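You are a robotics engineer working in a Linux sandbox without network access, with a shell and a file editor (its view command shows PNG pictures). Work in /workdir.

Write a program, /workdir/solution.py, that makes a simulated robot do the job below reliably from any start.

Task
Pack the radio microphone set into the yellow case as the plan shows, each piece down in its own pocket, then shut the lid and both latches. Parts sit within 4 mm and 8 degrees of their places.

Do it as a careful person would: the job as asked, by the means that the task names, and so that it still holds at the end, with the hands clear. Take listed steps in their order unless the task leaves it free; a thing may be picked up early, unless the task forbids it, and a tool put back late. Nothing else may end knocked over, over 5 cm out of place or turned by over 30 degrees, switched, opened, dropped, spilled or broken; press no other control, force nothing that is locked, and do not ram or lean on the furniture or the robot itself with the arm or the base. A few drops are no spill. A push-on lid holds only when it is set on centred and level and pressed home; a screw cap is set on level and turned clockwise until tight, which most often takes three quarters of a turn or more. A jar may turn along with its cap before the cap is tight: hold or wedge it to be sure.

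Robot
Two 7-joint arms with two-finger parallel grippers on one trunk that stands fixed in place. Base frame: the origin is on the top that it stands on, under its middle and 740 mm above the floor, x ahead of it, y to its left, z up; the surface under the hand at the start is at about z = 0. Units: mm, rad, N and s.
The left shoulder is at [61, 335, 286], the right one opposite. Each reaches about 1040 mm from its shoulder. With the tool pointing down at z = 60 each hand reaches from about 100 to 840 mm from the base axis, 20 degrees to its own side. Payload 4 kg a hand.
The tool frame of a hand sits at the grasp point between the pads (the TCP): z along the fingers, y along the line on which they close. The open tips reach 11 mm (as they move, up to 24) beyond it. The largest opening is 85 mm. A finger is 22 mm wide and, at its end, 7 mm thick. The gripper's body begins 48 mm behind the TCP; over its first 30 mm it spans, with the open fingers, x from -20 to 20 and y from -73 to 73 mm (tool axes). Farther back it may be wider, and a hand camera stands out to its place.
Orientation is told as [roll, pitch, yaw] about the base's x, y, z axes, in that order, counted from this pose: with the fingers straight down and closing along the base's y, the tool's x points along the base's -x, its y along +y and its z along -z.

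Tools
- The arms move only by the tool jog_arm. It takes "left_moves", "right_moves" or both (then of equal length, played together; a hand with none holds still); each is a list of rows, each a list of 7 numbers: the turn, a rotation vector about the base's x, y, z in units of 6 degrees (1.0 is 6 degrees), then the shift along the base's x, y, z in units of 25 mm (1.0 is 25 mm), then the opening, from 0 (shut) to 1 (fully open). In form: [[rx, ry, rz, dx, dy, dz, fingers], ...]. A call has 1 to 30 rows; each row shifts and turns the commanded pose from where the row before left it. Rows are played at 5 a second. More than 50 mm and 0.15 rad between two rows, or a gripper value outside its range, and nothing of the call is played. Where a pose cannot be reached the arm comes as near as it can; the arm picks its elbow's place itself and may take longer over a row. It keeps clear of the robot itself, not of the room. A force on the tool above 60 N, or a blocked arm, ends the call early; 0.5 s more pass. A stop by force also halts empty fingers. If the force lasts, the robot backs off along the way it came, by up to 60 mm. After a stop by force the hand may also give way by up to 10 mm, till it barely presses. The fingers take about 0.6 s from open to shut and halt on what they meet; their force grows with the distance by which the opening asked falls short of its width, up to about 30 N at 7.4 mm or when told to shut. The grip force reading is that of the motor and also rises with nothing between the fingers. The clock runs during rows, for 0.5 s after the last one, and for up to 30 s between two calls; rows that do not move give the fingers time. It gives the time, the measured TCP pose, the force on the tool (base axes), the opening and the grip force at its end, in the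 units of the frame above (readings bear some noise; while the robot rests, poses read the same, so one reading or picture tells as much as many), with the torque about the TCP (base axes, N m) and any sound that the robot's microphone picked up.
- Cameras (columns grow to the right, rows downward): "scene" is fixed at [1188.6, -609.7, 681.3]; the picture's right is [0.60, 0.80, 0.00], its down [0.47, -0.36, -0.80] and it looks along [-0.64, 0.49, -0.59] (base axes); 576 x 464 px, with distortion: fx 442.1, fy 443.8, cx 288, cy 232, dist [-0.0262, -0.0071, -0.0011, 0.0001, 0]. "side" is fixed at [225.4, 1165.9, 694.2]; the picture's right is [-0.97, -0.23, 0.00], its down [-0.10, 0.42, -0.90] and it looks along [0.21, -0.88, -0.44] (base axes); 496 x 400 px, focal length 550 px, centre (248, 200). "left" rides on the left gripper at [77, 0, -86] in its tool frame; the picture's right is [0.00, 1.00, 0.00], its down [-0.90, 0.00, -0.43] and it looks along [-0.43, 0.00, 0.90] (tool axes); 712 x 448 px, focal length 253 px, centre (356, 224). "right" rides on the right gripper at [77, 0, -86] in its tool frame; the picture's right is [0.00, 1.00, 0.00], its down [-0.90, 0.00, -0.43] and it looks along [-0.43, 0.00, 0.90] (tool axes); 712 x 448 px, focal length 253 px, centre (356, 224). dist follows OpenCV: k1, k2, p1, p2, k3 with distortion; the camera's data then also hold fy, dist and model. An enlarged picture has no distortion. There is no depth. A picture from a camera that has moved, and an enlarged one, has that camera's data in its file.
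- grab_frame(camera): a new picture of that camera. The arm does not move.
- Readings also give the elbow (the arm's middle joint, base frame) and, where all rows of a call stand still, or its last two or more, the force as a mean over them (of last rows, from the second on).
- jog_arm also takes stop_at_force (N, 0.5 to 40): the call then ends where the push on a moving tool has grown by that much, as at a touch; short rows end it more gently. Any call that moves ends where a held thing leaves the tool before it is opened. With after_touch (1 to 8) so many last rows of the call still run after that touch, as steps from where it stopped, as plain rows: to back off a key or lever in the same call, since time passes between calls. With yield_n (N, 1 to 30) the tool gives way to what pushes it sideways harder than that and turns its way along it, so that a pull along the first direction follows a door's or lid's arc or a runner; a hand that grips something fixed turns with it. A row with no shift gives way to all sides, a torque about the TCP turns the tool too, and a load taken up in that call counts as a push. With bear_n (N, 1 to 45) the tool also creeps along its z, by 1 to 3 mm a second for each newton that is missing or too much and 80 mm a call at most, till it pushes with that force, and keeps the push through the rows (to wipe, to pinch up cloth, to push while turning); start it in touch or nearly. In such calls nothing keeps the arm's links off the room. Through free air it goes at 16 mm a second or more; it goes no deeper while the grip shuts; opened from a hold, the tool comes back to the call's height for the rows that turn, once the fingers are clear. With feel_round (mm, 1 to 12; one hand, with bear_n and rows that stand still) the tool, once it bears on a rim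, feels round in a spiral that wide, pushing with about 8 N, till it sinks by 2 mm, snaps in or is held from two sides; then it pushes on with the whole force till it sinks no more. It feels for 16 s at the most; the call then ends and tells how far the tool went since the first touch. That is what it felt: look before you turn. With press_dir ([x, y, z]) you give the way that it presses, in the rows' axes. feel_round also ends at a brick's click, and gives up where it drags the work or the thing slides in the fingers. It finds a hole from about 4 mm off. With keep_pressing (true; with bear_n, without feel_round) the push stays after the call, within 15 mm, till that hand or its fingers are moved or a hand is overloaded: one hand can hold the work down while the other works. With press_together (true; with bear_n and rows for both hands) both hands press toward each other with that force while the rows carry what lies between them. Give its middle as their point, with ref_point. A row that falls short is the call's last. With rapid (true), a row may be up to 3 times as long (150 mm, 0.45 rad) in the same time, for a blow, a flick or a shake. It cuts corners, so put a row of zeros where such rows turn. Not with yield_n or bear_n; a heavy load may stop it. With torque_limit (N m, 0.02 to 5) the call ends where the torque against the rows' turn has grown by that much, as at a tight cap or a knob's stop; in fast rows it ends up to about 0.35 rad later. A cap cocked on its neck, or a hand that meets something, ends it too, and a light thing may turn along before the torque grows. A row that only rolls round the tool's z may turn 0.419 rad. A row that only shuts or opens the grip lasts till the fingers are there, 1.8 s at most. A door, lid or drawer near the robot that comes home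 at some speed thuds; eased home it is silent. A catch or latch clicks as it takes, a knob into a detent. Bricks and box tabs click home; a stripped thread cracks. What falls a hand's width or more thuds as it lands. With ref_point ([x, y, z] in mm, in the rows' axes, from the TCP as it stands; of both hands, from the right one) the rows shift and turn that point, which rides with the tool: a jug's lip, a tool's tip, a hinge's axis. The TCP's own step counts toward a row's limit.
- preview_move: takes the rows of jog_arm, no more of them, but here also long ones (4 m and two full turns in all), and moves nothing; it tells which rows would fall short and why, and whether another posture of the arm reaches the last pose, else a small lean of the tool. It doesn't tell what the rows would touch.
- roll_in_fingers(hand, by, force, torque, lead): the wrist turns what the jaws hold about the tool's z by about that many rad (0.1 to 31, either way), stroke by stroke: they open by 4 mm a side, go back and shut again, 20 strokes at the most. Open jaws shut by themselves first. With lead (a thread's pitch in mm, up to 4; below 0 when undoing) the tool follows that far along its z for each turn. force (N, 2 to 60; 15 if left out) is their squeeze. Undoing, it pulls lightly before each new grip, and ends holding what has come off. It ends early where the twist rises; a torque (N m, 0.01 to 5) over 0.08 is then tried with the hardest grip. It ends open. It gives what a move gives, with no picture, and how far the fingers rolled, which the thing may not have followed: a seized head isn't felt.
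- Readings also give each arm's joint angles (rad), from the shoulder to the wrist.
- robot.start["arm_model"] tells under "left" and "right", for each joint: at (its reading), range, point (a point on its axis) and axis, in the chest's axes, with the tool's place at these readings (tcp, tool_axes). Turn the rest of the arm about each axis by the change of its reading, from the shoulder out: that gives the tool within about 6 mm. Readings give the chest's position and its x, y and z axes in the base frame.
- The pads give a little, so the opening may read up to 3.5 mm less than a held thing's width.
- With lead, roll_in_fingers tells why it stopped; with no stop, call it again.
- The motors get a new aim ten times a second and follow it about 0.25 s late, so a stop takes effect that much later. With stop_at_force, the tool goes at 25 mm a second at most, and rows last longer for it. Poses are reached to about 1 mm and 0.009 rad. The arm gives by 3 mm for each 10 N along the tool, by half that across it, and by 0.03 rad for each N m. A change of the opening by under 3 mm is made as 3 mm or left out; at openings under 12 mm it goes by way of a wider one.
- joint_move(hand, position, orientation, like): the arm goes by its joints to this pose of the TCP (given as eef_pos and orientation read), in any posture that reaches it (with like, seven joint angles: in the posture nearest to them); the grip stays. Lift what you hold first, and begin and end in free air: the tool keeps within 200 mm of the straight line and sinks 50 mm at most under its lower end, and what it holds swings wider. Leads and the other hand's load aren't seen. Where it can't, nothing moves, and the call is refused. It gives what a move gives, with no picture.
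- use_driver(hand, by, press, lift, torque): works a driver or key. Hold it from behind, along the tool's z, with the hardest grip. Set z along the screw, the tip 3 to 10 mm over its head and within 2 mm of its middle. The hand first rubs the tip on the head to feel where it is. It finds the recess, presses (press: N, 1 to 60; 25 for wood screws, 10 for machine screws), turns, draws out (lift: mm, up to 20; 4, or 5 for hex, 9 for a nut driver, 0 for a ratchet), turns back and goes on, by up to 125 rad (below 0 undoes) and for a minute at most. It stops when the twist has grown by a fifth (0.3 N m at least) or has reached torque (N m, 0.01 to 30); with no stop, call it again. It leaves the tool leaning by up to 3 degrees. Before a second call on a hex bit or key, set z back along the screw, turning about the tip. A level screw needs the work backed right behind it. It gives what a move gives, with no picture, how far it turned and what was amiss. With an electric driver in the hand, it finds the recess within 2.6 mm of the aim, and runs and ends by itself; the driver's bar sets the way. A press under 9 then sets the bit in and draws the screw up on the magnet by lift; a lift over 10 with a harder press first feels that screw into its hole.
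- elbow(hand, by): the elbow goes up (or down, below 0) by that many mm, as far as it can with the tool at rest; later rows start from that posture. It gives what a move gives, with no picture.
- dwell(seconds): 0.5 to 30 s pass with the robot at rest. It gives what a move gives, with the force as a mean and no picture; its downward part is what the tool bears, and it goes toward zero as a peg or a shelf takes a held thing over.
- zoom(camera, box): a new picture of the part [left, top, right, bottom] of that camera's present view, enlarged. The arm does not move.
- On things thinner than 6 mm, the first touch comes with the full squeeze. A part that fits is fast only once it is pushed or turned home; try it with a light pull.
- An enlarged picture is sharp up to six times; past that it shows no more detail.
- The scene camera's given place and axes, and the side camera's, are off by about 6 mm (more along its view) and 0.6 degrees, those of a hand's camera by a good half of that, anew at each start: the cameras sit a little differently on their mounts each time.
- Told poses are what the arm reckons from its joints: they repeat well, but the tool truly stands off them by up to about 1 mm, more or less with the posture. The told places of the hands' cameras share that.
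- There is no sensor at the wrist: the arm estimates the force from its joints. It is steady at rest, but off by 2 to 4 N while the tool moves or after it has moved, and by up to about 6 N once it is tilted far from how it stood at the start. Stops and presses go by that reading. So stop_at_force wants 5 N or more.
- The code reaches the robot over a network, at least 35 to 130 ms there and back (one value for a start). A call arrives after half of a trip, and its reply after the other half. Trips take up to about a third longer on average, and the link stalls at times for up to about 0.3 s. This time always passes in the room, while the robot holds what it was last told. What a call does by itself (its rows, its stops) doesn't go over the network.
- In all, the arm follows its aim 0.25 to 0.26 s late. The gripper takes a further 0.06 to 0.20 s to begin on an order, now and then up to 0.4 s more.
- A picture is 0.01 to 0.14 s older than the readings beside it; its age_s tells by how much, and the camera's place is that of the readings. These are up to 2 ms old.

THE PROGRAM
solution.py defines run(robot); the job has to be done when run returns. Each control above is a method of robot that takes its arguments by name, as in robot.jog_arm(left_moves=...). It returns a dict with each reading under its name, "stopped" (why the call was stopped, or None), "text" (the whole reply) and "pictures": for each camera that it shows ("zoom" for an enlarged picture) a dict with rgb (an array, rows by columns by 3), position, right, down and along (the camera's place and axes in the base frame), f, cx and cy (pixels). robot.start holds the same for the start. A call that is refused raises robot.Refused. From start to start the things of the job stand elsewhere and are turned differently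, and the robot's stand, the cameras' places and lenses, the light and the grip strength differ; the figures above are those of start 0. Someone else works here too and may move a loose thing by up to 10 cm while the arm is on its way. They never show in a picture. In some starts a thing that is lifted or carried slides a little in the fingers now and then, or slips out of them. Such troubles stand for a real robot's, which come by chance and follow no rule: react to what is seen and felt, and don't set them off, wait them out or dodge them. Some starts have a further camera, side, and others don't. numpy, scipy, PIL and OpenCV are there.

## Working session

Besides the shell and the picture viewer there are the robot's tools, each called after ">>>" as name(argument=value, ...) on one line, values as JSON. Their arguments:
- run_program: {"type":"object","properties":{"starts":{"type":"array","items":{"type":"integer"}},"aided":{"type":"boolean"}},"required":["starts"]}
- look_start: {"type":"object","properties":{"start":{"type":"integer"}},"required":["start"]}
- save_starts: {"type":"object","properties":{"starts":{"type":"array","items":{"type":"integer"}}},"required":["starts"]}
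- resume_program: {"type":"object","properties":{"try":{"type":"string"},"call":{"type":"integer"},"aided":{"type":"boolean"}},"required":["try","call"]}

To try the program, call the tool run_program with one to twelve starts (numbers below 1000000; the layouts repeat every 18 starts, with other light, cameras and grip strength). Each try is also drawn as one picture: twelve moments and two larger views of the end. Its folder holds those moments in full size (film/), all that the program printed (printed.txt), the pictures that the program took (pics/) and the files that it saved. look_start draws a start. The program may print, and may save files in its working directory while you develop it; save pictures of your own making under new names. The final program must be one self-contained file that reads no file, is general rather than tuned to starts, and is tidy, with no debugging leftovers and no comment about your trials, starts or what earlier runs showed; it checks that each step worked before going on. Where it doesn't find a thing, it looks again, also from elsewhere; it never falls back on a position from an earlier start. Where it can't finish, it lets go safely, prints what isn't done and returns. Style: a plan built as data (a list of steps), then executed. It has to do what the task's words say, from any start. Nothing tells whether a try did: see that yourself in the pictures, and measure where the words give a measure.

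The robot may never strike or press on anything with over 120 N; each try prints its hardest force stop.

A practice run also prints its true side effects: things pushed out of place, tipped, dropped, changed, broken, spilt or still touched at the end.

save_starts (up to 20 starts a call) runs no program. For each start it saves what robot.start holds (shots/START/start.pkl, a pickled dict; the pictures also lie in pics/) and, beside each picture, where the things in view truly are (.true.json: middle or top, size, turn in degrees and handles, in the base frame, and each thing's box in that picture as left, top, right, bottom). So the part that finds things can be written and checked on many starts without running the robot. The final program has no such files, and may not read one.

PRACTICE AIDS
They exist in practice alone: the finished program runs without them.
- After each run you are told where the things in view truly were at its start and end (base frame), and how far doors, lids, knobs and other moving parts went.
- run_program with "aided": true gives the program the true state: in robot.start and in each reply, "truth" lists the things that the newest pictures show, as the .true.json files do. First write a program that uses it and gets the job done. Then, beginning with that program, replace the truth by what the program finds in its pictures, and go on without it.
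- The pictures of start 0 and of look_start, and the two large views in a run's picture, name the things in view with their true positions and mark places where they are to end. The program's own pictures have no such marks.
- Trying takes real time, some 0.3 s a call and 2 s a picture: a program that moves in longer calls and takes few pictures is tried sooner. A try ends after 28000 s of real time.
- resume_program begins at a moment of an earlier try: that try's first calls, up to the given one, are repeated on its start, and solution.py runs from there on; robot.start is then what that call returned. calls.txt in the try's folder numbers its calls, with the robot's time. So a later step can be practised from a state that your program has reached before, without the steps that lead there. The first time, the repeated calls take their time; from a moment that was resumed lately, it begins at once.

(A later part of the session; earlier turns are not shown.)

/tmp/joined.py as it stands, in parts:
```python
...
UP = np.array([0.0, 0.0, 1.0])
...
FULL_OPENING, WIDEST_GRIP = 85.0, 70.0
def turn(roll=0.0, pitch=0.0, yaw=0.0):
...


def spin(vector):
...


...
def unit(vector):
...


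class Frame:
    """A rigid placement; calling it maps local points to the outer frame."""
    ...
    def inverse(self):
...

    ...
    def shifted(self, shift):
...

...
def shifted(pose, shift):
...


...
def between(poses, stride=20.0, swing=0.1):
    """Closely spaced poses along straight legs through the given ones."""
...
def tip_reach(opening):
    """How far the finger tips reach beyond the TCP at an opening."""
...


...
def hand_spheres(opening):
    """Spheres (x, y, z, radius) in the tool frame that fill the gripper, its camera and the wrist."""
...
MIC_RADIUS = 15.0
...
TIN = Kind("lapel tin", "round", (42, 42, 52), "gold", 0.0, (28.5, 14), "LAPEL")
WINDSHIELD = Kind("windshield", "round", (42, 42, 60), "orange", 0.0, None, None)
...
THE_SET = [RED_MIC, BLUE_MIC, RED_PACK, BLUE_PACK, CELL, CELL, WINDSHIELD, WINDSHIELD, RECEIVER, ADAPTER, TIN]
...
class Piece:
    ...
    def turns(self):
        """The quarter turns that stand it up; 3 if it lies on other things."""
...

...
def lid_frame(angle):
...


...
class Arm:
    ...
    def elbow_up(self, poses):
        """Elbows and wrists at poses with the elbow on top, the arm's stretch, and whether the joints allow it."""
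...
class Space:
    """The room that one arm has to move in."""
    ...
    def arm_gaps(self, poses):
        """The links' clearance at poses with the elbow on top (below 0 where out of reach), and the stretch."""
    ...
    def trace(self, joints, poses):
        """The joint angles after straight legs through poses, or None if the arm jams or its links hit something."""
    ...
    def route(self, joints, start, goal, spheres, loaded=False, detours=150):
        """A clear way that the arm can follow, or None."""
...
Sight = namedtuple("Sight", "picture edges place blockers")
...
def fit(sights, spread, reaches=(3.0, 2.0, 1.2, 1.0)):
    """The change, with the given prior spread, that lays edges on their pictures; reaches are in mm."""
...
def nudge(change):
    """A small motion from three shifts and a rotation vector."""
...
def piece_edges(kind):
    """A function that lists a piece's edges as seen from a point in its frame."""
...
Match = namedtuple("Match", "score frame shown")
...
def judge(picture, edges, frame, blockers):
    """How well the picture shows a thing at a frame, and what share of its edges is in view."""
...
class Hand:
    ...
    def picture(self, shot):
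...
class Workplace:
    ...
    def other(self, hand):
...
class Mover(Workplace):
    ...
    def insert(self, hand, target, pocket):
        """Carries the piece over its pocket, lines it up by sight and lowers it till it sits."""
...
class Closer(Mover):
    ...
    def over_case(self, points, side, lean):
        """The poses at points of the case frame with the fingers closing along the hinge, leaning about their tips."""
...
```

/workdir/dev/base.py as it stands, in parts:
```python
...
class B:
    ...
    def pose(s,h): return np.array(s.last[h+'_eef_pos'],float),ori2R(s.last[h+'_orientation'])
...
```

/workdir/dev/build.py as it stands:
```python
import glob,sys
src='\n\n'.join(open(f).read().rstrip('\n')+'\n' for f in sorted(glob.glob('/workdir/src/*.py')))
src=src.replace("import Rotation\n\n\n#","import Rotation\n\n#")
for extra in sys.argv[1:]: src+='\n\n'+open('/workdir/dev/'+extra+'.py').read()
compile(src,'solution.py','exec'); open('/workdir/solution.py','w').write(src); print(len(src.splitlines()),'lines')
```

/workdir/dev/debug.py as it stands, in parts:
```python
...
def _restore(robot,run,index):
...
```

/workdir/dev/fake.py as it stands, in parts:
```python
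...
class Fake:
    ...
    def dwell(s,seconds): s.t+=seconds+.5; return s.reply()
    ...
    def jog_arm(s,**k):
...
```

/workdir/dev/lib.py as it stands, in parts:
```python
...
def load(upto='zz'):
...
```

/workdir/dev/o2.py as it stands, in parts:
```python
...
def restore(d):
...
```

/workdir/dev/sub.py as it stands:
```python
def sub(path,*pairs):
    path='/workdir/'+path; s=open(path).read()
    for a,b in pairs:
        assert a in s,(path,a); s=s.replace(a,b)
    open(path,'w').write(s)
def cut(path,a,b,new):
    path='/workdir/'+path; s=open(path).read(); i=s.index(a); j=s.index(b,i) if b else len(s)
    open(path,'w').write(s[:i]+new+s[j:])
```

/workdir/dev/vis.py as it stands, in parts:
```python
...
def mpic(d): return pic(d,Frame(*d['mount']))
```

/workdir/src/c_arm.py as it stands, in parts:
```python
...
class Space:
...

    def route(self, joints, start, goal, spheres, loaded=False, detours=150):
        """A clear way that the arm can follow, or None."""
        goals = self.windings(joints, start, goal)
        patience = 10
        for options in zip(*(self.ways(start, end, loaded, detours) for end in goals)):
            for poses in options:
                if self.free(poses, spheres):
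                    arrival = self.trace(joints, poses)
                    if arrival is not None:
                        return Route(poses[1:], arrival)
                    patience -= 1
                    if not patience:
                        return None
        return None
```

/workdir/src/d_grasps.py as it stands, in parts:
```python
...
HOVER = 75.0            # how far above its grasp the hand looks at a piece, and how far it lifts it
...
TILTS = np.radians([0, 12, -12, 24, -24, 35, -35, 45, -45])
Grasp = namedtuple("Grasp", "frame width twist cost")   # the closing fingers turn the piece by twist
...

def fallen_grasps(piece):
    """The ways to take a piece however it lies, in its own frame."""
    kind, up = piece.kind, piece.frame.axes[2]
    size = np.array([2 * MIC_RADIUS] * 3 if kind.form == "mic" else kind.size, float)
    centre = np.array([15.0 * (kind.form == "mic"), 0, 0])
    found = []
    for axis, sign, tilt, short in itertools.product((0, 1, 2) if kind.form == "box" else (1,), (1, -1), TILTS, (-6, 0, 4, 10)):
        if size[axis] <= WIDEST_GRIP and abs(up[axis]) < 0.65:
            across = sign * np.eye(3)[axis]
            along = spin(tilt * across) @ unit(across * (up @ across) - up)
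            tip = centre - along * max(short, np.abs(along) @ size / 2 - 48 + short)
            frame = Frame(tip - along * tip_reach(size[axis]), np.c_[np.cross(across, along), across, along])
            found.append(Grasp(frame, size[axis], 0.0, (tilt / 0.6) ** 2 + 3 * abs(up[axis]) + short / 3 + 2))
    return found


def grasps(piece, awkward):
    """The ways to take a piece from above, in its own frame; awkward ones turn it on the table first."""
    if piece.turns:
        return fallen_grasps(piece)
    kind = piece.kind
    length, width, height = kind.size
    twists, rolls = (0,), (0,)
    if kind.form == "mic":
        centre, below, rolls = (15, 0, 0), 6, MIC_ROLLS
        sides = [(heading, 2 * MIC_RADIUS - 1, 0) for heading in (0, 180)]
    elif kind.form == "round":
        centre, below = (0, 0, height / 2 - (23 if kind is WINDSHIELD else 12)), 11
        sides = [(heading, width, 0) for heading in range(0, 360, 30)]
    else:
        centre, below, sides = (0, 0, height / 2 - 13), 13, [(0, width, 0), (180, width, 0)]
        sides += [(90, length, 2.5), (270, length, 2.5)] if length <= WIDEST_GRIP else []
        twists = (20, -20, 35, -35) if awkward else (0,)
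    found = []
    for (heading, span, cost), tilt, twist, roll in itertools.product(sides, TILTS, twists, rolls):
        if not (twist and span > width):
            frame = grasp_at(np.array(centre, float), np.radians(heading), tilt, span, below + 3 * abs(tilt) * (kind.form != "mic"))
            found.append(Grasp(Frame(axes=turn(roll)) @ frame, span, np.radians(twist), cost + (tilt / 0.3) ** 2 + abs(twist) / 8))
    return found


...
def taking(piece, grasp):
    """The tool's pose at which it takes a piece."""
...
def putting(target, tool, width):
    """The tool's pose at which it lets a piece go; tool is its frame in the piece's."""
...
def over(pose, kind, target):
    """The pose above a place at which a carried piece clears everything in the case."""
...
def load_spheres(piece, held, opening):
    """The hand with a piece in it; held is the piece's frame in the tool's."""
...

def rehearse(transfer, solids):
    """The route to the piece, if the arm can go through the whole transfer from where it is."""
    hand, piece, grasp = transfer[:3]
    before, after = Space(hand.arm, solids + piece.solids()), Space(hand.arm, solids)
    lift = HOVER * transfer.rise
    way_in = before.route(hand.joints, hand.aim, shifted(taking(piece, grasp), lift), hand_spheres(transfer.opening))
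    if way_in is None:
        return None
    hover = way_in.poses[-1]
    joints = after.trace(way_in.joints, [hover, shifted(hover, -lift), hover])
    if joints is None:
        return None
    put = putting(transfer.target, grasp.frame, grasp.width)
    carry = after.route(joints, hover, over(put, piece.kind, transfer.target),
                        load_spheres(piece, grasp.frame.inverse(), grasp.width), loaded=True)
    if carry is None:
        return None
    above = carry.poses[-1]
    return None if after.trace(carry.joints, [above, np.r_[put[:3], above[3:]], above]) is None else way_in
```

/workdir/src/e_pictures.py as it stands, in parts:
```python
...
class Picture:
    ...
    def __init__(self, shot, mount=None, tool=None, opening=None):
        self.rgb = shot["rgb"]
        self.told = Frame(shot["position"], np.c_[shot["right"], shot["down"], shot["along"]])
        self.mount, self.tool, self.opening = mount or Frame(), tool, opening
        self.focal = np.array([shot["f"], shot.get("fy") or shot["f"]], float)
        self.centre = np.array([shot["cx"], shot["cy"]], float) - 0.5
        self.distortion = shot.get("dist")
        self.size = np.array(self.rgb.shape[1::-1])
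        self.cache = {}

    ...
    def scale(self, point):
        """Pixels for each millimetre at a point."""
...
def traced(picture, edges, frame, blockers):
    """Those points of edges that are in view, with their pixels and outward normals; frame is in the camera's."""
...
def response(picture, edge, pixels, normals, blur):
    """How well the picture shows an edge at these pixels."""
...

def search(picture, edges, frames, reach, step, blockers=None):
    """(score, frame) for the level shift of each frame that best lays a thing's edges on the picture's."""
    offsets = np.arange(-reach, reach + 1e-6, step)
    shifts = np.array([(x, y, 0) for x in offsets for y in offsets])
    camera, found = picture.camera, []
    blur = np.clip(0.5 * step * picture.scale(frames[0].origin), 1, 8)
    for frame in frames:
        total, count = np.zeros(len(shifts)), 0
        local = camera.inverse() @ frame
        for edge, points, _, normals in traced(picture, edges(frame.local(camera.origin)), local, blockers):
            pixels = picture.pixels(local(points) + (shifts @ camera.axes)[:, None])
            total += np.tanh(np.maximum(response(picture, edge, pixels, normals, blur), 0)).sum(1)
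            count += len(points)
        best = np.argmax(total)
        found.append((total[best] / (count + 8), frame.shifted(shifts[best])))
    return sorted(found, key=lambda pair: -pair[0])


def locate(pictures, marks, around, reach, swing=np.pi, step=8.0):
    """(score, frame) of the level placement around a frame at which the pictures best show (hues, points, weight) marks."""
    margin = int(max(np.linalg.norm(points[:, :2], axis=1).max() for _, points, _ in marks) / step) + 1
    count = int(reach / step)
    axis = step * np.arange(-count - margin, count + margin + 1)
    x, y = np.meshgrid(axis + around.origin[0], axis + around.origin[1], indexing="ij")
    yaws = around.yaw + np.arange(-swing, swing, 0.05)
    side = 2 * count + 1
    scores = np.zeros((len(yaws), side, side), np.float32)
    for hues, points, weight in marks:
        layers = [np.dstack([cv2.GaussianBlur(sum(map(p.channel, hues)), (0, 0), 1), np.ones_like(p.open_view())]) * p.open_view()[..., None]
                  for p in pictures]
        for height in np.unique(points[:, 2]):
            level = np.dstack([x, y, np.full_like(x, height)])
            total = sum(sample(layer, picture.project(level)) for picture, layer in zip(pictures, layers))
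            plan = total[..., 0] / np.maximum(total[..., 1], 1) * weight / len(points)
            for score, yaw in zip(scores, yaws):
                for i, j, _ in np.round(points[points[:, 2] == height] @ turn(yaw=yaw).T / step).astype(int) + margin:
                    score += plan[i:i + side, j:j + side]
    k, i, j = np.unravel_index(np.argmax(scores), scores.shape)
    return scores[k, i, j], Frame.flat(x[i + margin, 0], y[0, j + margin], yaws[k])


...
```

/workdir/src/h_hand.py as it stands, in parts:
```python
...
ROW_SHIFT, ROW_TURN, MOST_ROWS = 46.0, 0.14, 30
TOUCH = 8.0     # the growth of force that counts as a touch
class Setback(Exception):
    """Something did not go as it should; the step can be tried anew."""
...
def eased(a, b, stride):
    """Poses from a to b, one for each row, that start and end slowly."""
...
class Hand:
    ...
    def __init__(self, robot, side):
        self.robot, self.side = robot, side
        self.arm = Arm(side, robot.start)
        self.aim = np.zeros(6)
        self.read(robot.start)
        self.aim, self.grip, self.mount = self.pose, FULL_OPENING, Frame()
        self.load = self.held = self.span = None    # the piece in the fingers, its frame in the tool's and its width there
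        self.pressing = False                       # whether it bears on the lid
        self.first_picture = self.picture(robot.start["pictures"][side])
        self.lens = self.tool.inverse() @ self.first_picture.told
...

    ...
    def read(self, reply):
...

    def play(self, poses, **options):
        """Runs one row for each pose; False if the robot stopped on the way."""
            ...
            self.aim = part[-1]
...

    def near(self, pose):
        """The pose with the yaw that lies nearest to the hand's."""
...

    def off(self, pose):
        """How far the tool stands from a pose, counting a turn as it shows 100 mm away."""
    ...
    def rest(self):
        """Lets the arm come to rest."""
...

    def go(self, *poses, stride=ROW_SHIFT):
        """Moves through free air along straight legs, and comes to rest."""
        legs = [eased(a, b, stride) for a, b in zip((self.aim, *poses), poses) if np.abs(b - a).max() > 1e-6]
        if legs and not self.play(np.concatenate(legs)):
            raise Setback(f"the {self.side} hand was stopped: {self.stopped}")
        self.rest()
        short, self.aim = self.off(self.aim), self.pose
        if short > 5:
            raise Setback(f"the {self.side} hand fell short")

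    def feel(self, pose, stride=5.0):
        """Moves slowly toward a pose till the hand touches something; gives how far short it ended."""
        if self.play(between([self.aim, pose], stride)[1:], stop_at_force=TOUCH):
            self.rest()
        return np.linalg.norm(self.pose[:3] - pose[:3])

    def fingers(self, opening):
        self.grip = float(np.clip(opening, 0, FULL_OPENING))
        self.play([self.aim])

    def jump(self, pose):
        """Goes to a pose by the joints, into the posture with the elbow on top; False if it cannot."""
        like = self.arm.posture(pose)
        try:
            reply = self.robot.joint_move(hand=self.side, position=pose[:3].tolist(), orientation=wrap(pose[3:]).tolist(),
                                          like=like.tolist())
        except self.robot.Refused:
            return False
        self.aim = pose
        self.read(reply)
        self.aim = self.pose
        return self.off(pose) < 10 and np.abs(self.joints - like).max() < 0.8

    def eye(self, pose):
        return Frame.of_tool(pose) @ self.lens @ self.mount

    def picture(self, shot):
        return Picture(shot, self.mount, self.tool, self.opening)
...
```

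View /workdir/out/m.png

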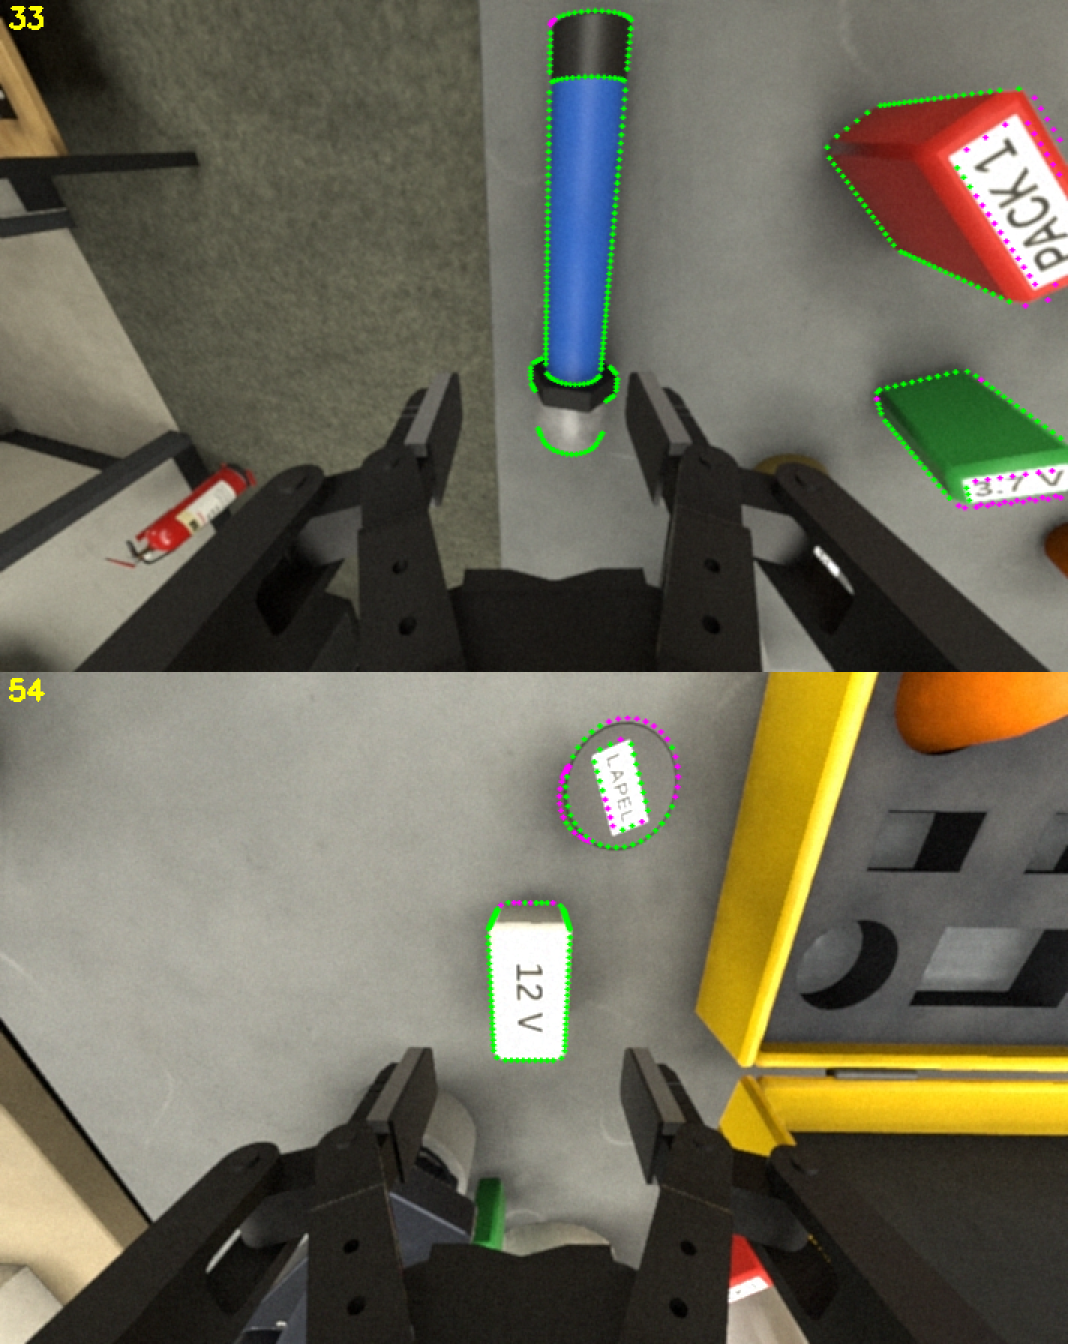

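```bash
cd /workdir/dev; cat > o5.py <<'EOF'
import sys
sys.argv[1]='018_start25'
from o2 import *
def full(d):
    h=restore(d); j.scene.case.lid=d['state']['lid']
    for k,a in zip(j.hands,d['state']['aims']): k.aim=a; k.opening=85
    h.opening=d['opening']; return h
h=full(D[108]); c=j.scene.case; print([ (k.aim.round(1),k.joints.round(1)) for k in j.hands])
points=[lid_frame(a)((0,-269.6,26))+7*UP for a in np.linspace(c.lid,0,31)]; points=[points[0]+45*UP,*points]
for k in j.hands:
    solids=j.scene.solids()+j.other(k).parked; room=Space(k.arm,[s for s in solids if s.name!='lid'])
    for side in(1,-1):
        path=j.over_case(points,side,0); S=Space(k.arm,solids); r=S.route(k.joints,k.aim,path[0],hand_spheres(85))
        print(k.side,side,'armgap',room.arm_gaps(np.array(path))[0].min().round(),'stretch',k.arm.elbow_up(np.array(path))[2].round()[::8],'route',r and r.joints.round(1), r and room.trace(r.joints,[np.r_[p[:5],r.poses[-1][5]] for p in path]))
EOF
python o5.py x
cat > ex8.py <<'EOF'
def run(robot):
    j=_restore(robot,'018_start31',77); h=j.hands[1]
    def pv(poses):
        part=np.array([h.aim,*poses]); turns=Rotation.from_euler("xyz",part[:,3:])
        rows=np.c_[(turns[1:]*turns[:-1].inv()).as_rotvec()/np.radians(6),np.diff(part[:,:3],axis=0)/25,np.full(len(poses),0.)]
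        t=robot.dwell(seconds=.5)['time_s']; r=robot.preview_move(right_moves=rows.tolist()); print({k:v for k,v in r.items() if k not in('pictures',)}, robot.dwell(seconds=.5)['time_s']-t)
    pv([shifted(h.aim,60*UP)]); pv([shifted(h.aim,-20*UP),shifted(h.aim,(100,-100,0)),shifted(h.aim,(900,-100,0)),shifted(h.aim,(100,-100,0))]); pv([shifted(h.aim,(100,-100,0))])
EOF
cd ..; python dev/build.py ex8 debug; sed -n 420,428p runs/018_start31/calls.txt | cut -c1-100
```

```text
[(array([260.3, 599.5, 385.6,  -0. ,  -0. ,  -2.2]), array([-0.9,  0.1, -0. ,  1.6,  0. ,  1.5,  0. ])), (array([ 4.166e+02, -1.964e+02,  2.402e+02,  0.000e+00,  1.000e-01,
        6.400e+00]), array([-0.4,  1.1, -1.8,  1.7,  0.9,  1.8,  1.9]))]
left 1 armgap -1.0 stretch [732. 684. 650. 616.] route None None
left -1 armgap -1.0 stretch [732. 684. 650. 616.] route None None
right 1 armgap 40.0 stretch [453. 482. 536. 562.] route [-1.5  0.4 -2.3  1.8  0.3  1.6 -0.1] None
right -1 armgap 40.0 stretch [453. 482. 536. 562.] route [-0.6  0.9 -2.4  1.8  0.6  2.   2.1] None
2231 lines
420 682.0 s jog_arm
421 683.8 s jog_arm
422 684.9 s dwell
423 686.3 s jog_arm
424 687.4 s dwell
425 687.4 s grab_frame
426 688.3 s jog_arm
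427 689.4 s dwell
428 689.4 s grab_frame
```

>>> resume_program(try="018_start31", call=425, aided=true)

```text
start 31: the program ran to its end; ended at 695 s after 10 calls; force stops 0; side effects: radio set supply is still touched; picture: runs/019_start31/film.png
truly, at the start (base frame, mm): yellow case middle [415.0, -100.0, 31.0], turned 135.0 degrees; radio receiver middle [637.0, -330.0, 32.0], turned -131.0 degrees; mains adapter middle [143.0, 279.0, 28.0], turned -116.0 degrees; lapel tin middle [141.0, 48.0, 26.0], turned -72.0 degrees; red belt pack middle [233.0, 50.0, 33.0], turned -44.0 degrees; blue belt pack middle [753.0, -410.0, 33.0], turned -170.0 degrees; spare cell middle [496.0, -314.0, 29.0], turned 161.0 degrees; spare cell middle [189.0, -41.0, 29.0], turned -131.0 degrees; windshield middle [559.0, 3.0, 30.0], turned -12.0 degrees; windshield middle [82.0, 129.0, 30.0], turned -133.0 degrees; red vocal microphone middle [741.0, -209.0, 19.0], turned -61.0 degrees; blue vocal microphone middle [281.0, 182.0, 19.0], turned 124.0 degrees; yellow case lid middle [285.0, -228.0, 183.0], turned to 100.0 degrees (shut 0.0, open 100.0); packing plan middle [418.0, -498.0, 133.0], turned 127.0 degrees; yellow case right latch middle [465.0, 90.0, 23.0], turned to 70.0 degrees (shut 0.0, open 70.0); yellow case left latch middle [606.0, -52.0, 23.0], turned to 70.0 degrees (shut 0.0, open 70.0)
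truly, at the end (base frame, mm): yellow case middle [415.0, -100.0, 31.0], turned 135.0 degrees; radio receiver middle [414.0, -207.0, 58.0], turned 135.0 degrees; mains adapter middle [143.0, 279.0, 119.0], turned -102.0 degrees; lapel tin middle [277.0, -68.0, 52.0], turned 135.0 degrees; red belt pack middle [478.0, -194.0, 59.0], turned 135.0 degrees; blue belt pack middle [424.0, -139.0, 59.0], turned 135.0 degrees; spare cell middle [370.0, -85.0, 55.0], turned 134.0 degrees; spare cell middle [324.0, -39.0, 55.0], turned 135.0 degrees; windshield middle [353.0, 6.0, 56.0], turned 132.0 degrees; windshield middle [558.0, -125.0, 56.0], turned 7.0 degrees; red vocal microphone middle [465.0, -108.0, 54.0], turned -45.0 degrees; blue vocal microphone middle [446.0, -12.0, 54.0], turned 135.0 degrees; yellow case right latch middle [465.0, 90.0, 23.0], turned to 70.0 degrees (shut 0.0, open 70.0); small carton middle [-170.0, -14.0, 30.0], turned 140.0 degrees
truly, parts that move: yellow case lid turns from 0 (shut) to 100 (open) degrees: 100 at the start, 100 to 100 on the way, 100 at the end; yellow case right latch turns from 0 (shut) to 70 (open) degrees: 70 at the start, 70 to 70 on the way, 70 at the end; yellow case left latch turns from 0 (shut) to 70 (open) degrees: 70 at the start, 70 to 70 on the way, 70 at the end
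', 'centre': [465.0, 90.0, 23.0], 'handles': [[481.0, 106.0, 21.0]], 'moves': 'turns', 'axis': [-0.7, 0.71, 0.0], 'pivot': [437.0, 63.0, 22.0], 'now': 70.0, 'shut_open': [0.0, 70.0]}, {'name': 'small carton', 'centre': [-170.0, -14.0, 30.0], 'size': [140.0, 90.0, 60.0], 'yaw': 140.0, 'tilt': 0, 'foot_top_z': [0.0, 60.0]}]} 1.099999999999909
{'stopped': None, 'text': 'every row is in reach', 'every row is in reach': '', 'truth': [{'name': 'yellow case', 'centre': [415.0, -100.0, 31.0], 'size': [330.0, 250.0, 62.0], 'yaw': 135.0, 'tilt': 0, 'foot_top_z': [0.0, 62.0]}, {'name': 'radio receiver', 'centre': [414.0, -207.0, 58.0], 'size': [140.0, 42.0, 64.0], 'yaw': 135.0, 'tilt': 0, 'foot_top_z': [26.0, 90.0]}, {'name': 'mains adapter', 'centre': [143.0, 279.0, 119.0], 'size': [70.0, 36.0, 56.0], 'yaw': -102.0, 'tilt': 0, 'foot_top_z': [91.0, 147.0]}, {'name': 'lapel tin', 'centre': [277.0, -68.0, 52.0], 'size': [42.0, 42.0, 52.0], 'yaw': 135.0, 'tilt': 0, 'foot_top_z': [26.0, 78.0]}, {'name': 'red belt pack', 'centre': [478.0, -194.0, 59.0], 'size': [58.0, 22.0, 66.0], 'yaw': 135.0, 'tilt': 0, 'foot_top_z': [26.0, 92.0]}, {'name': 'blue belt pack', 'centre': [424.0, -139.0, 59.0], 'size': [58.0, 22.0, 66.0], 'yaw': 135.0, 'tilt': 0, 'foot_top_z': [26.0, 92.0]}, {'name': 'spare cell', 'centre': [370.0, -85.0, 55.0], 'size': [36.0, 20.0, 58.0], 'yaw': 134.0, 'tilt': 0, 'foot_top_z': [26.0, 84.0]}, {'name': 'spare cell', 'centre': [324.0, -39.0, 55.0], 'size': [36.0, 20.0, 58.0], 'yaw': 135.0, 'tilt': 0, 'foot_top_z': [26.0, 84.0]}, {'name': 'windshield', 'centre': [353.0, 6.0, 56.0], 'size': [42.0, 42.0, 60.0], 'yaw': 132.0, 'tilt': 0, 'foot_top_z': [26.0, 86.0]}, {'name': 'windshield', 'centre': [558.0, -125.0, 56.0], 'size': [42.0, 42.0, 60.0], 'yaw': 7.0, 'tilt': 0, 'foot_top_z':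 [26.0, 86.0]}, {'name': 'red vocal microphone', 'centre': [465.0, -108.0, 54.0], 'size': [202.0, 48.0, 42.0], 'yaw': -45.0, 'tilt': 15, 'foot_top_z': [27.0, 80.0]}, {'name': 'blue vocal microphone', 'centre': [446.0, -12.0, 54.0], 'size': [202.0, 48.0, 42.0], 'yaw': 135.0, 'tilt': 15, 'foot_top_z': [27.0, 80.0]}, {'name': 'yellow case right latch', 'centre': [465.0, 90.0, 23.0], 'handles': [[481.0, 106.0, 21.0]], 'moves': 'turns', 'axis': [-0.7, 0.71, 0.0], 'pivot': [437.0, 63.0, 22.0], 'now': 70.0, 'shut_open': [0.0, 70.0]}, {'name': 'small carton', 'centre': [-170.0, -14.0, 30.0], 'size': [140.0, 90.0, 60.0], 'yaw': 140.0, 'tilt': 0, 'foot_top_z': [0.0, 60.0]}]} 1.1000000000000227
```

```bash
cd /workdir; sed "s/'truth': .*\]}\]}//" runs/019_start31/printed.txt | cut -c1-1500
```

```text
{'stopped': None, 'text': 'right hand would fall short: row 1 (row 1: the arm would meet the other arm; short by 60.0 mm and 0.0 rad; no clear posture reaches the last pose from here; it does with the tool turned by [0.244, -0.052, -0.052] rad about the base axes)', 'right hand would fall short': 'row 1 (row 1: the arm would meet the other arm; short by 60.0 mm and 0.0 rad; no clear posture reaches the last pose from here; it does with the tool turned by [0.244, -0.052, -0.052] rad about the base axes)',  1.1000000000000227
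{'stopped': None, 'text': 'right hand would fall short: row 3, 4 (row 3: joint 4 at its end (1 is at the shoulder); short by 525.0 mm and 0.0 rad; another posture of the arm reaches the last pose)', 'right hand would fall short': 'row 3, 4 (row 3: joint 4 at its end (1 is at the shoulder); short by 525.0 mm and 0.0 rad; another posture of the arm reaches the last pose)',  1.099999999999909
{'stopped': None, 'text': 'every row is in reach', 'every row is in reach': '',  1.1000000000000227
```

```bash
cd /workdir/dev; cat > h3.py <<'EOF'
from h1 import *
H=pickle.load(open('/workdir/out/held.pkl','rb'))
def new(picture,kind,held,sx=1.0,sz=2.5,sw=0.04,sp=0.015,pen=0.012):
    edges, camera, tool = piece_edges(kind), picture.camera.inverse(), picture.tool
    down = unit(-tool.axes[2] * (1, 0, 1))
    axes = np.c_[np.cross((0, 1, 0), down), (0, 1, 0), down]
    squash = min(picture.opening / kind.size[1], 1) if kind is WINDSHIELD else 1
    def fitted(slide):
        def moved(change): return nudge(np.r_[axes @ (change[:3] + slide * UP), change[3:6]]) @ held
        def seen(change): return tool @ Frame(axes=np.diag([1, squash + change[6], 1])) @ moved(change)
        change = fit([Sight(picture, edges, lambda change: camera @ seen(change), None)], (sx, 0.8, sz, 0.008, sp, 0.008, sw)).change
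        return judge(picture, edges, seen(change), None)._replace(frame=moved(change))
    return max(map(fitted, (0, 5, 10, 15)), key=lambda m: m.score - pen * np.linalg.norm(m.frame.origin - held.origin))
def run(fn,label,show=False):
    E={}
    for h in H:
        kind=next(k for k in THE_SET if k.name==h['kind']); d=h['d']; P=h.setdefault('P',mpic(d)); f=Frame(*h['true'])
        if (h['tilt'] or 0)>4 and kind.form!='mic': continue
        if kind.form=='mic': f=f@Frame(axes=turn(pitch=-.039))
        loc=P.tool.inverse()@f; held=Frame(h['nominal'],loc.axes); slide=f.origin-P.tool(h['nominal'])
        r=fn(P,kind,held)
        if np.linalg.norm(slide)>20:
            if show: print('   gone',h['run'],h['i'],kind.name,round(r.score,2))
            continue
        e=(P.tool@r.frame).origin-f.origin; side=P.tool.axes[:,1]; fwd=unit(np.cross(side,UP))*np.sign(np.cross(side,UP)@P.tool.axes[:,0])
        E.setdefault(kind.name.split()[-1],[]).append((e@fwd,e@side,e[2],r.score))
        if show and (abs(e@fwd)>2.3 or abs(e[2])>4 or r.score<.5): print('   ',h['run'],h['i'],kind.name,np.round(E[kind.name.split()[-1]][-1],2))
    print(label,' | '.join(f"{k[:5]} x {np.mean(v,0)[0]:.1f}±{np.std(v,0)[0]:.1f} z {np.mean(v,0)[2]:.1f}±{np.std(v,0)[2]:.1f}" for k,v in E.items()),'y',np.concatenate(list(E.values()))[:,1].std().round(2))
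run(lambda P,k,h:Match(1,h,1),'nominal')
run(lambda P,k,h:new(P,k,h),'new    ',True)
run(lambda P,k,h:new(P,k,h,sx=.6,sw=.08,sp=.008),'tight  ')
run(lambda P,k,h:new(P,k,h,sx=2,sw=.08,sp=.008),'loose x')
EOF
time python h3.py
```

```text
nominal micro x -0.5±1.4 z 0.1±0.3 | winds x -0.8±1.5 z 0.6±1.6 | adapt x 0.5±1.0 z 0.3±0.5 | recei x -0.7±1.5 z 0.0±0.5 | cell x -0.2±1.0 z 0.3±0.9 | pack x 0.2±0.7 z 0.3±1.1 | tin x 0.4±0.5 z 0.0±0.4 y 0.46
   gone 018_start18 77 lapel tin 0.07
   gone 018_start18 100 lapel tin 0.01
   gone 018_start19 39 blue microphone 0.01
   gone 018_start25 51 mains adapter 0.37
    018_start26 52 windshield [-3.88  1.15 -3.36  0.76]
    018_start26 53 windshield [-2.64  0.73 -3.23  0.83]
   gone 018_start31 35 windshield 0.16
   gone 018_start31 36 windshield 0.0
   gone 018_start31 65 red belt pack 0.34
new     micro x -0.6±0.9 z -1.3±1.1 | winds x -0.6±1.0 z -0.9±0.9 | adapt x 0.3±1.0 z -0.7±0.4 | recei x -0.2±1.0 z -1.0±0.5 | cell x -0.6±0.9 z -1.1±0.8 | pack x 0.1±0.6 z -1.3±0.5 | tin x 0.1±0.4 z -1.6±0.5 y 0.74
tight   micro x -0.6±1.1 z -1.6±1.6 | winds x -0.7±1.2 z -1.0±1.2 | adapt x 0.3±1.0 z -0.7±0.4 | recei x -0.4±1.3 z -1.1±0.7 | cell x -0.4±0.8 z -1.0±1.1 | pack x 0.1±0.6 z -1.3±0.6 | tin x 0.2±0.4 z -1.6±0.6 y 0.74
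loose x micro x -0.6±1.0 z -1.7±1.5 | winds x -0.5±0.9 z -0.8±0.7 | adapt x 0.3±1.1 z -0.7±0.3 | recei x -0.2±1.0 z -1.0±0.5 | cell x -0.7±1.0 z -1.2±0.9 | pack x 0.0±0.7 z -1.4±0.4 | tin x 0.0±0.5 z -1.7±0.5 y 0.74
real	0m38.471s
user	0m35.442s
sys	0m2.771s
```

```bash
cd /workdir; python - <<'EOF'
import sys; sys.path.insert(0,'dev')
from sub import *
# ---------------- hand
cut('src/h_hand.py','    def play(self','    def near(self','''    def moves(self, poses):
        """The rows that lead from the aim through poses."""
        path = np.r_[self.aim[None], poses]
        turns = Rotation.from_euler("xyz", path[:, 3:])
        rows = np.c_[(turns[1:] * turns[:-1].inv()).as_rotvec() / np.radians(6), np.diff(path[:, :3], axis=0) / 25,
                     np.full(len(poses), self.grip / FULL_OPENING)]
        return {f"{self.side}_moves": rows.tolist()}

    def can(self, poses):
        """Whether the robot itself sees no hindrance along legs through poses; True if the way is too long to ask about."""
        try:
            return "fall short" not in self.robot.preview_move(**self.moves(between([self.aim, *poses], 1000, 0.7)[1:]))["text"]
        except self.robot.Refused:
            return True

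    def play(self, poses, **options):
        """Runs one row for each pose; False if the robot stopped on the way."""
        for first in range(0, len(poses), MOST_ROWS):
            part = np.array(poses[first:first + MOST_ROWS])
            reply = self.robot.jog_arm(**self.moves(part), **options)
            self.aim = part[-1]
            self.read(reply)
            if self.stopped:
                self.aim = self.pose
                return False
        return True

''')
cut('src/h_hand.py','    def go(self','    def jump(self','''    def go(self, *poses, stride=ROW_SHIFT):
        """Moves through free air along straight legs, and comes to rest."""
        legs = [eased(a, b, stride) for a, b in zip((self.aim, *poses), poses) if np.abs(b - a).max() > 1e-6]
        if legs and not self.play(np.concatenate(legs)):
            raise Setback(f"the {self.side} hand was stopped ({self.stopped})")
        self.rest()
        short, self.aim = self.off(self.aim), self.pose
        if short > 5:
            raise Setback(f"the {self.side} hand fell short")

    def back_off(self, pose):
        """Moves away from what the hand touched; its aim may have sunk under the load, and the parting may stop it."""
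        for _ in range(3):
            self.play(eased(self.aim, pose, 25))
            self.rest()
            self.aim = self.pose
            if self.off(pose) < 5:
                return
        raise Setback(f"the {self.side} hand cannot back off")

    def feel(self, pose, stride=5.0):
        """Moves slowly toward a pose till the hand touches something; gives how far short it ended."""
        if self.play(between([self.aim, pose], stride)[1:], stop_at_force=TOUCH):
            self.rest()
        return np.linalg.norm(self.pose[:3] - pose[:3])

    def bear(self, force, **options):
        """Pushes down on what the hand touches."""
        self.play([self.aim] * 5, bear_n=force, press_dir=[0, 0, -1], **options)
        self.aim = self.pose

    def fingers(self, opening):
        self.grip = float(np.clip(opening, 0, FULL_OPENING))
        self.play([self.aim])
        self.rest()

''')
sub('src/h_hand.py',
('''        self.load = self.held = self.span = None    # the piece in the fingers, its frame in the tool's and its width there
        self.pressing = False                       # whether it bears on the lid
''','''        self.load = self.grasp = self.held = None   # the piece in the fingers, how it was taken, and its frame in the tool's
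'''))
# ---------------- routes
sub('src/c_arm.py',
('''    def route(self, joints, start, goal, spheres, loaded=False, detours=150):''','''    def route(self, joints, start, goal, spheres, loaded=False, detours=150, approved=lambda poses: True):'''),
('''                    if arrival is not None:
''','''                    if arrival is not None and approved(poses[1:]):
'''))
cut('src/d_grasps.py','def rehearse(',None,'''def rehearse(transfer, solids):
    """The poses that lead to the piece and those that follow, if the arm can go through them all from where it is."""
    hand, piece, grasp = transfer[:3]
    before, after = Space(hand.arm, solids + piece.solids()), Space(hand.arm, solids)
    lift = HOVER * transfer.rise
    way_in = before.route(hand.joints, hand.aim, shifted(taking(piece, grasp), lift), hand_spheres(transfer.opening))
    if way_in is None:
        return None
    hover = way_in.poses[-1]
    fetch = [hover, shifted(hover, -lift), hover]
    joints = after.trace(way_in.joints, fetch)
    if joints is None:
        return None
    put = putting(transfer.target, grasp.frame, grasp.width)
    carry = after.route(joints, hover, over(put, piece.kind, transfer.target),
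                        load_spheres(piece, grasp.frame.inverse(), grasp.width), loaded=True)
    if carry is None:
        return None
    above = carry.poses[-1]
    leave = [above, np.r_[put[:3], above[3:]], above]
    return None if after.trace(carry.joints, leave) is None else (way_in.poses, fetch[1:] + carry.poses + leave[1:])
''')
cut('src/d_grasps.py','def fallen_grasps(','def grasps(','''def fallen_grasps(piece):
    """The ways to take a piece however it lies, in its own frame."""
    kind, up = piece.kind, piece.frame.axes[2]
    size = np.array([2 * MIC_RADIUS - 1] * 3 if kind.form == "mic" else kind.size, float)
    if kind.form == "box":
        sides = [(across, width) for across, width in zip(np.eye(3), size) if width <= WIDEST_GRIP]
    else:
        axis = np.eye(3)[0 if kind.form == "mic" else 2]
        level = unit(np.cross(axis, up + 1e-6))
        sides = [(spin(angle * axis) @ level, size[1]) for angle in np.radians(range(0, 180, 30))]
        sides = [side for side in sides if abs(side[0] @ up) < 0.3] + [(axis, size[2])] * (kind is TIN)
    found = []
    for (side, width), sign, tilt, short in itertools.product(sides, (1, -1), TILTS, (-6, 2, 10)):
        if abs(side @ up) < 0.72:
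            across = sign * side
            along = spin(tilt * across) @ unit(across * (up @ across) - up)
            axes = np.c_[np.cross(across, along), across, along]
            depth = max(short, np.abs(along) @ size / 2 - 42 + short)
            for aside in (0, 12, -12) if piece.turns > 2 else (0,):
                tip = (15.0 * (kind.form == "mic"), 0, 0) + axes @ (aside, 0, -depth)
                cost = (tilt / 0.6) ** 2 + 3 * abs(side @ up) + short / 3 + abs(aside) / 6 + 2
                found.append(Grasp(Frame(tip - along * tip_reach(width), axes), width, 0.0, cost))
    return found


''')
# ---------------- pictures
cut('src/e_pictures.py','def search(','def locate(','''def lattice(*axes):
    return np.array(list(itertools.product(*axes)), float)


def shift_scores(picture, edges, frame, shifts, step, blockers=None):
    """How well a thing's edges lie on the picture's after each of some shifts that are a step apart."""
    camera = picture.camera
    blur = np.clip(0.5 * step * picture.scale(frame.origin), 1, 8).round()
    total, count = np.zeros(len(shifts)), 0
    local = camera.inverse() @ frame
    for edge, points, _, normals in traced(picture, edges(frame.local(camera.origin)), local, blockers):
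        pixels = picture.pixels(np.float32(local(points)) + np.float32(shifts @ camera.axes)[:, None])
        total += np.tanh(np.maximum(response(picture, edge, pixels, np.float32(normals), blur), 0)).sum(1)
        count += len(points)
    return total / (count + 8)


def search(pictures, edges, frames, reach, step, blockers=None, rise=0.0):
    """(score, frame), best first, for the shift of each frame that best lays a thing's edges on those of the pictures."""
    level = np.arange(-reach, reach + 1e-6, step)
    shifts, found = lattice(level, level, np.arange(-rise, rise + 1e-6, step)), []
    for frame in frames:
        scores = np.mean([shift_scores(picture, edges, frame, shifts, step, blockers) for picture in pictures], axis=0)
        found.append((scores.max(), frame.shifted(shifts[np.argmax(scores)])))
    return sorted(found, key=lambda pair: -pair[0])


''')
sub('src/e_pictures.py',
('''        self.focal = np.array([shot["f"], shot.get("fy") or shot["f"]], float)
        self.centre = np.array([shot["cx"], shot["cy"]], float) - 0.5
''','''        self.focal = np.float32([shot["f"], shot.get("fy") or shot["f"]])
        self.centre = np.float32([shot["cx"] - 0.5, shot["cy"] - 0.5])
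'''))
EOF
grep -n "search(\|\.span\|pressing\|judge(\|settle(" src/*.py
```

```text
src/e_pictures.py:154:def search(pictures, edges, frames, reach, step, blockers=None, rise=0.0):
src/g_finding.py:36:def judge(picture, edges, frame, blockers):
src/g_finding.py:40:    return Match(search(picture, edges, [frame], 0, 1.0, blockers)[0][0], frame, count / sum(len(edge.points) for edge in listed))
src/g_finding.py:43:def settle(picture, kind, frame, blockers, spread=(4, 4, 0, 0, 0, 0.12)):
src/g_finding.py:51:    return judge(picture, edges, found, blockers)
src/g_finding.py:61:    found = search(picture, piece_edges(kind), frames, reach, step, blockers)[:4 + 4 * fallen] if frames else []
src/g_finding.py:62:    return max((settle(picture, kind, frame, blockers) for _, frame in found), key=lambda m: m.score, default=Match(0.0, None, 0.0))
src/g_finding.py:107:        return judge(picture, edges, tool @ frame, None)._replace(frame=frame)
src/g_finding.py:118:    rough = [Match(search(picture, edges, [tool @ frame], 0, 4.0)[0][0], frame, 1.0) for frame in slid]
src/i_workplace.py:123:        case.frame = search(picture, open_case_edges(self.empty_pockets()), frames, 15, 3, self.blockers(hand))[0][1]
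src/i_workplace.py:239:            if distance > 330 or judge(picture, piece_edges(piece.kind), piece.frame, blockers).shown < 0.55:
src/i_workplace.py:241:            start = search(picture, piece_edges(piece.kind), [piece.frame], 9, 3, blockers)[0][1]
src/i_workplace.py:242:            found = settle(picture, piece.kind, start, blockers)
src/j_packing.py:46:        if judge(picture, piece_edges(piece.kind), piece.frame, self.blockers(hand, piece)).score < SURE:
src/j_packing.py:69:        hand.load, hand.held, hand.span = piece, grasp.frame.inverse(), grasp.width
src/j_packing.py:77:        if hand.opening < hand.span - FOAM_SQUEEZE - 4 or found.score < LIKELY and piece.kind is WINDSHIELD:
src/j_packing.py:99:        for _, _, pose in placings(Space(hand.arm, self.solids(hand, piece)), piece.kind, hand.held.inverse(), hand.span, [target], -1):
src/j_packing.py:106:        hand.fingers(hand.span + LET_GO)
src/j_packing.py:142:        found = settle(picture, piece.kind, place, self.blockers(hand, piece), (1.5, 1.5, 3, 0.03, 0.03, 0.03))
src/j_packing.py:166:        options = placings(space, piece.kind, hand.held.inverse(), hand.span, self.places(piece))
src/j_packing.py:169:            if space.route(hand.joints, hand.aim, over(put, piece.kind, target), load_spheres(piece, hand.held, hand.span), loaded=True):
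src/k_closing.py:78:        frame = search(picture, shut_case_edges, frames, 24, 4)[0][1]
src/k_closing.py:127:        holder.pressing = True
src/k_closing.py:130:        holder.play(np.tile(holder.aim, (5, 1)), bear_n=HOLD_DOWN, keep_pressing=True)
src/k_closing.py:150:        for hand in sorted(self.hands, key=lambda hand: hand.pressing):
src/k_closing.py:151:            if hand.pressing:
src/k_closing.py:152:                hand.pressing, hand.aim = False, hand.pose
```

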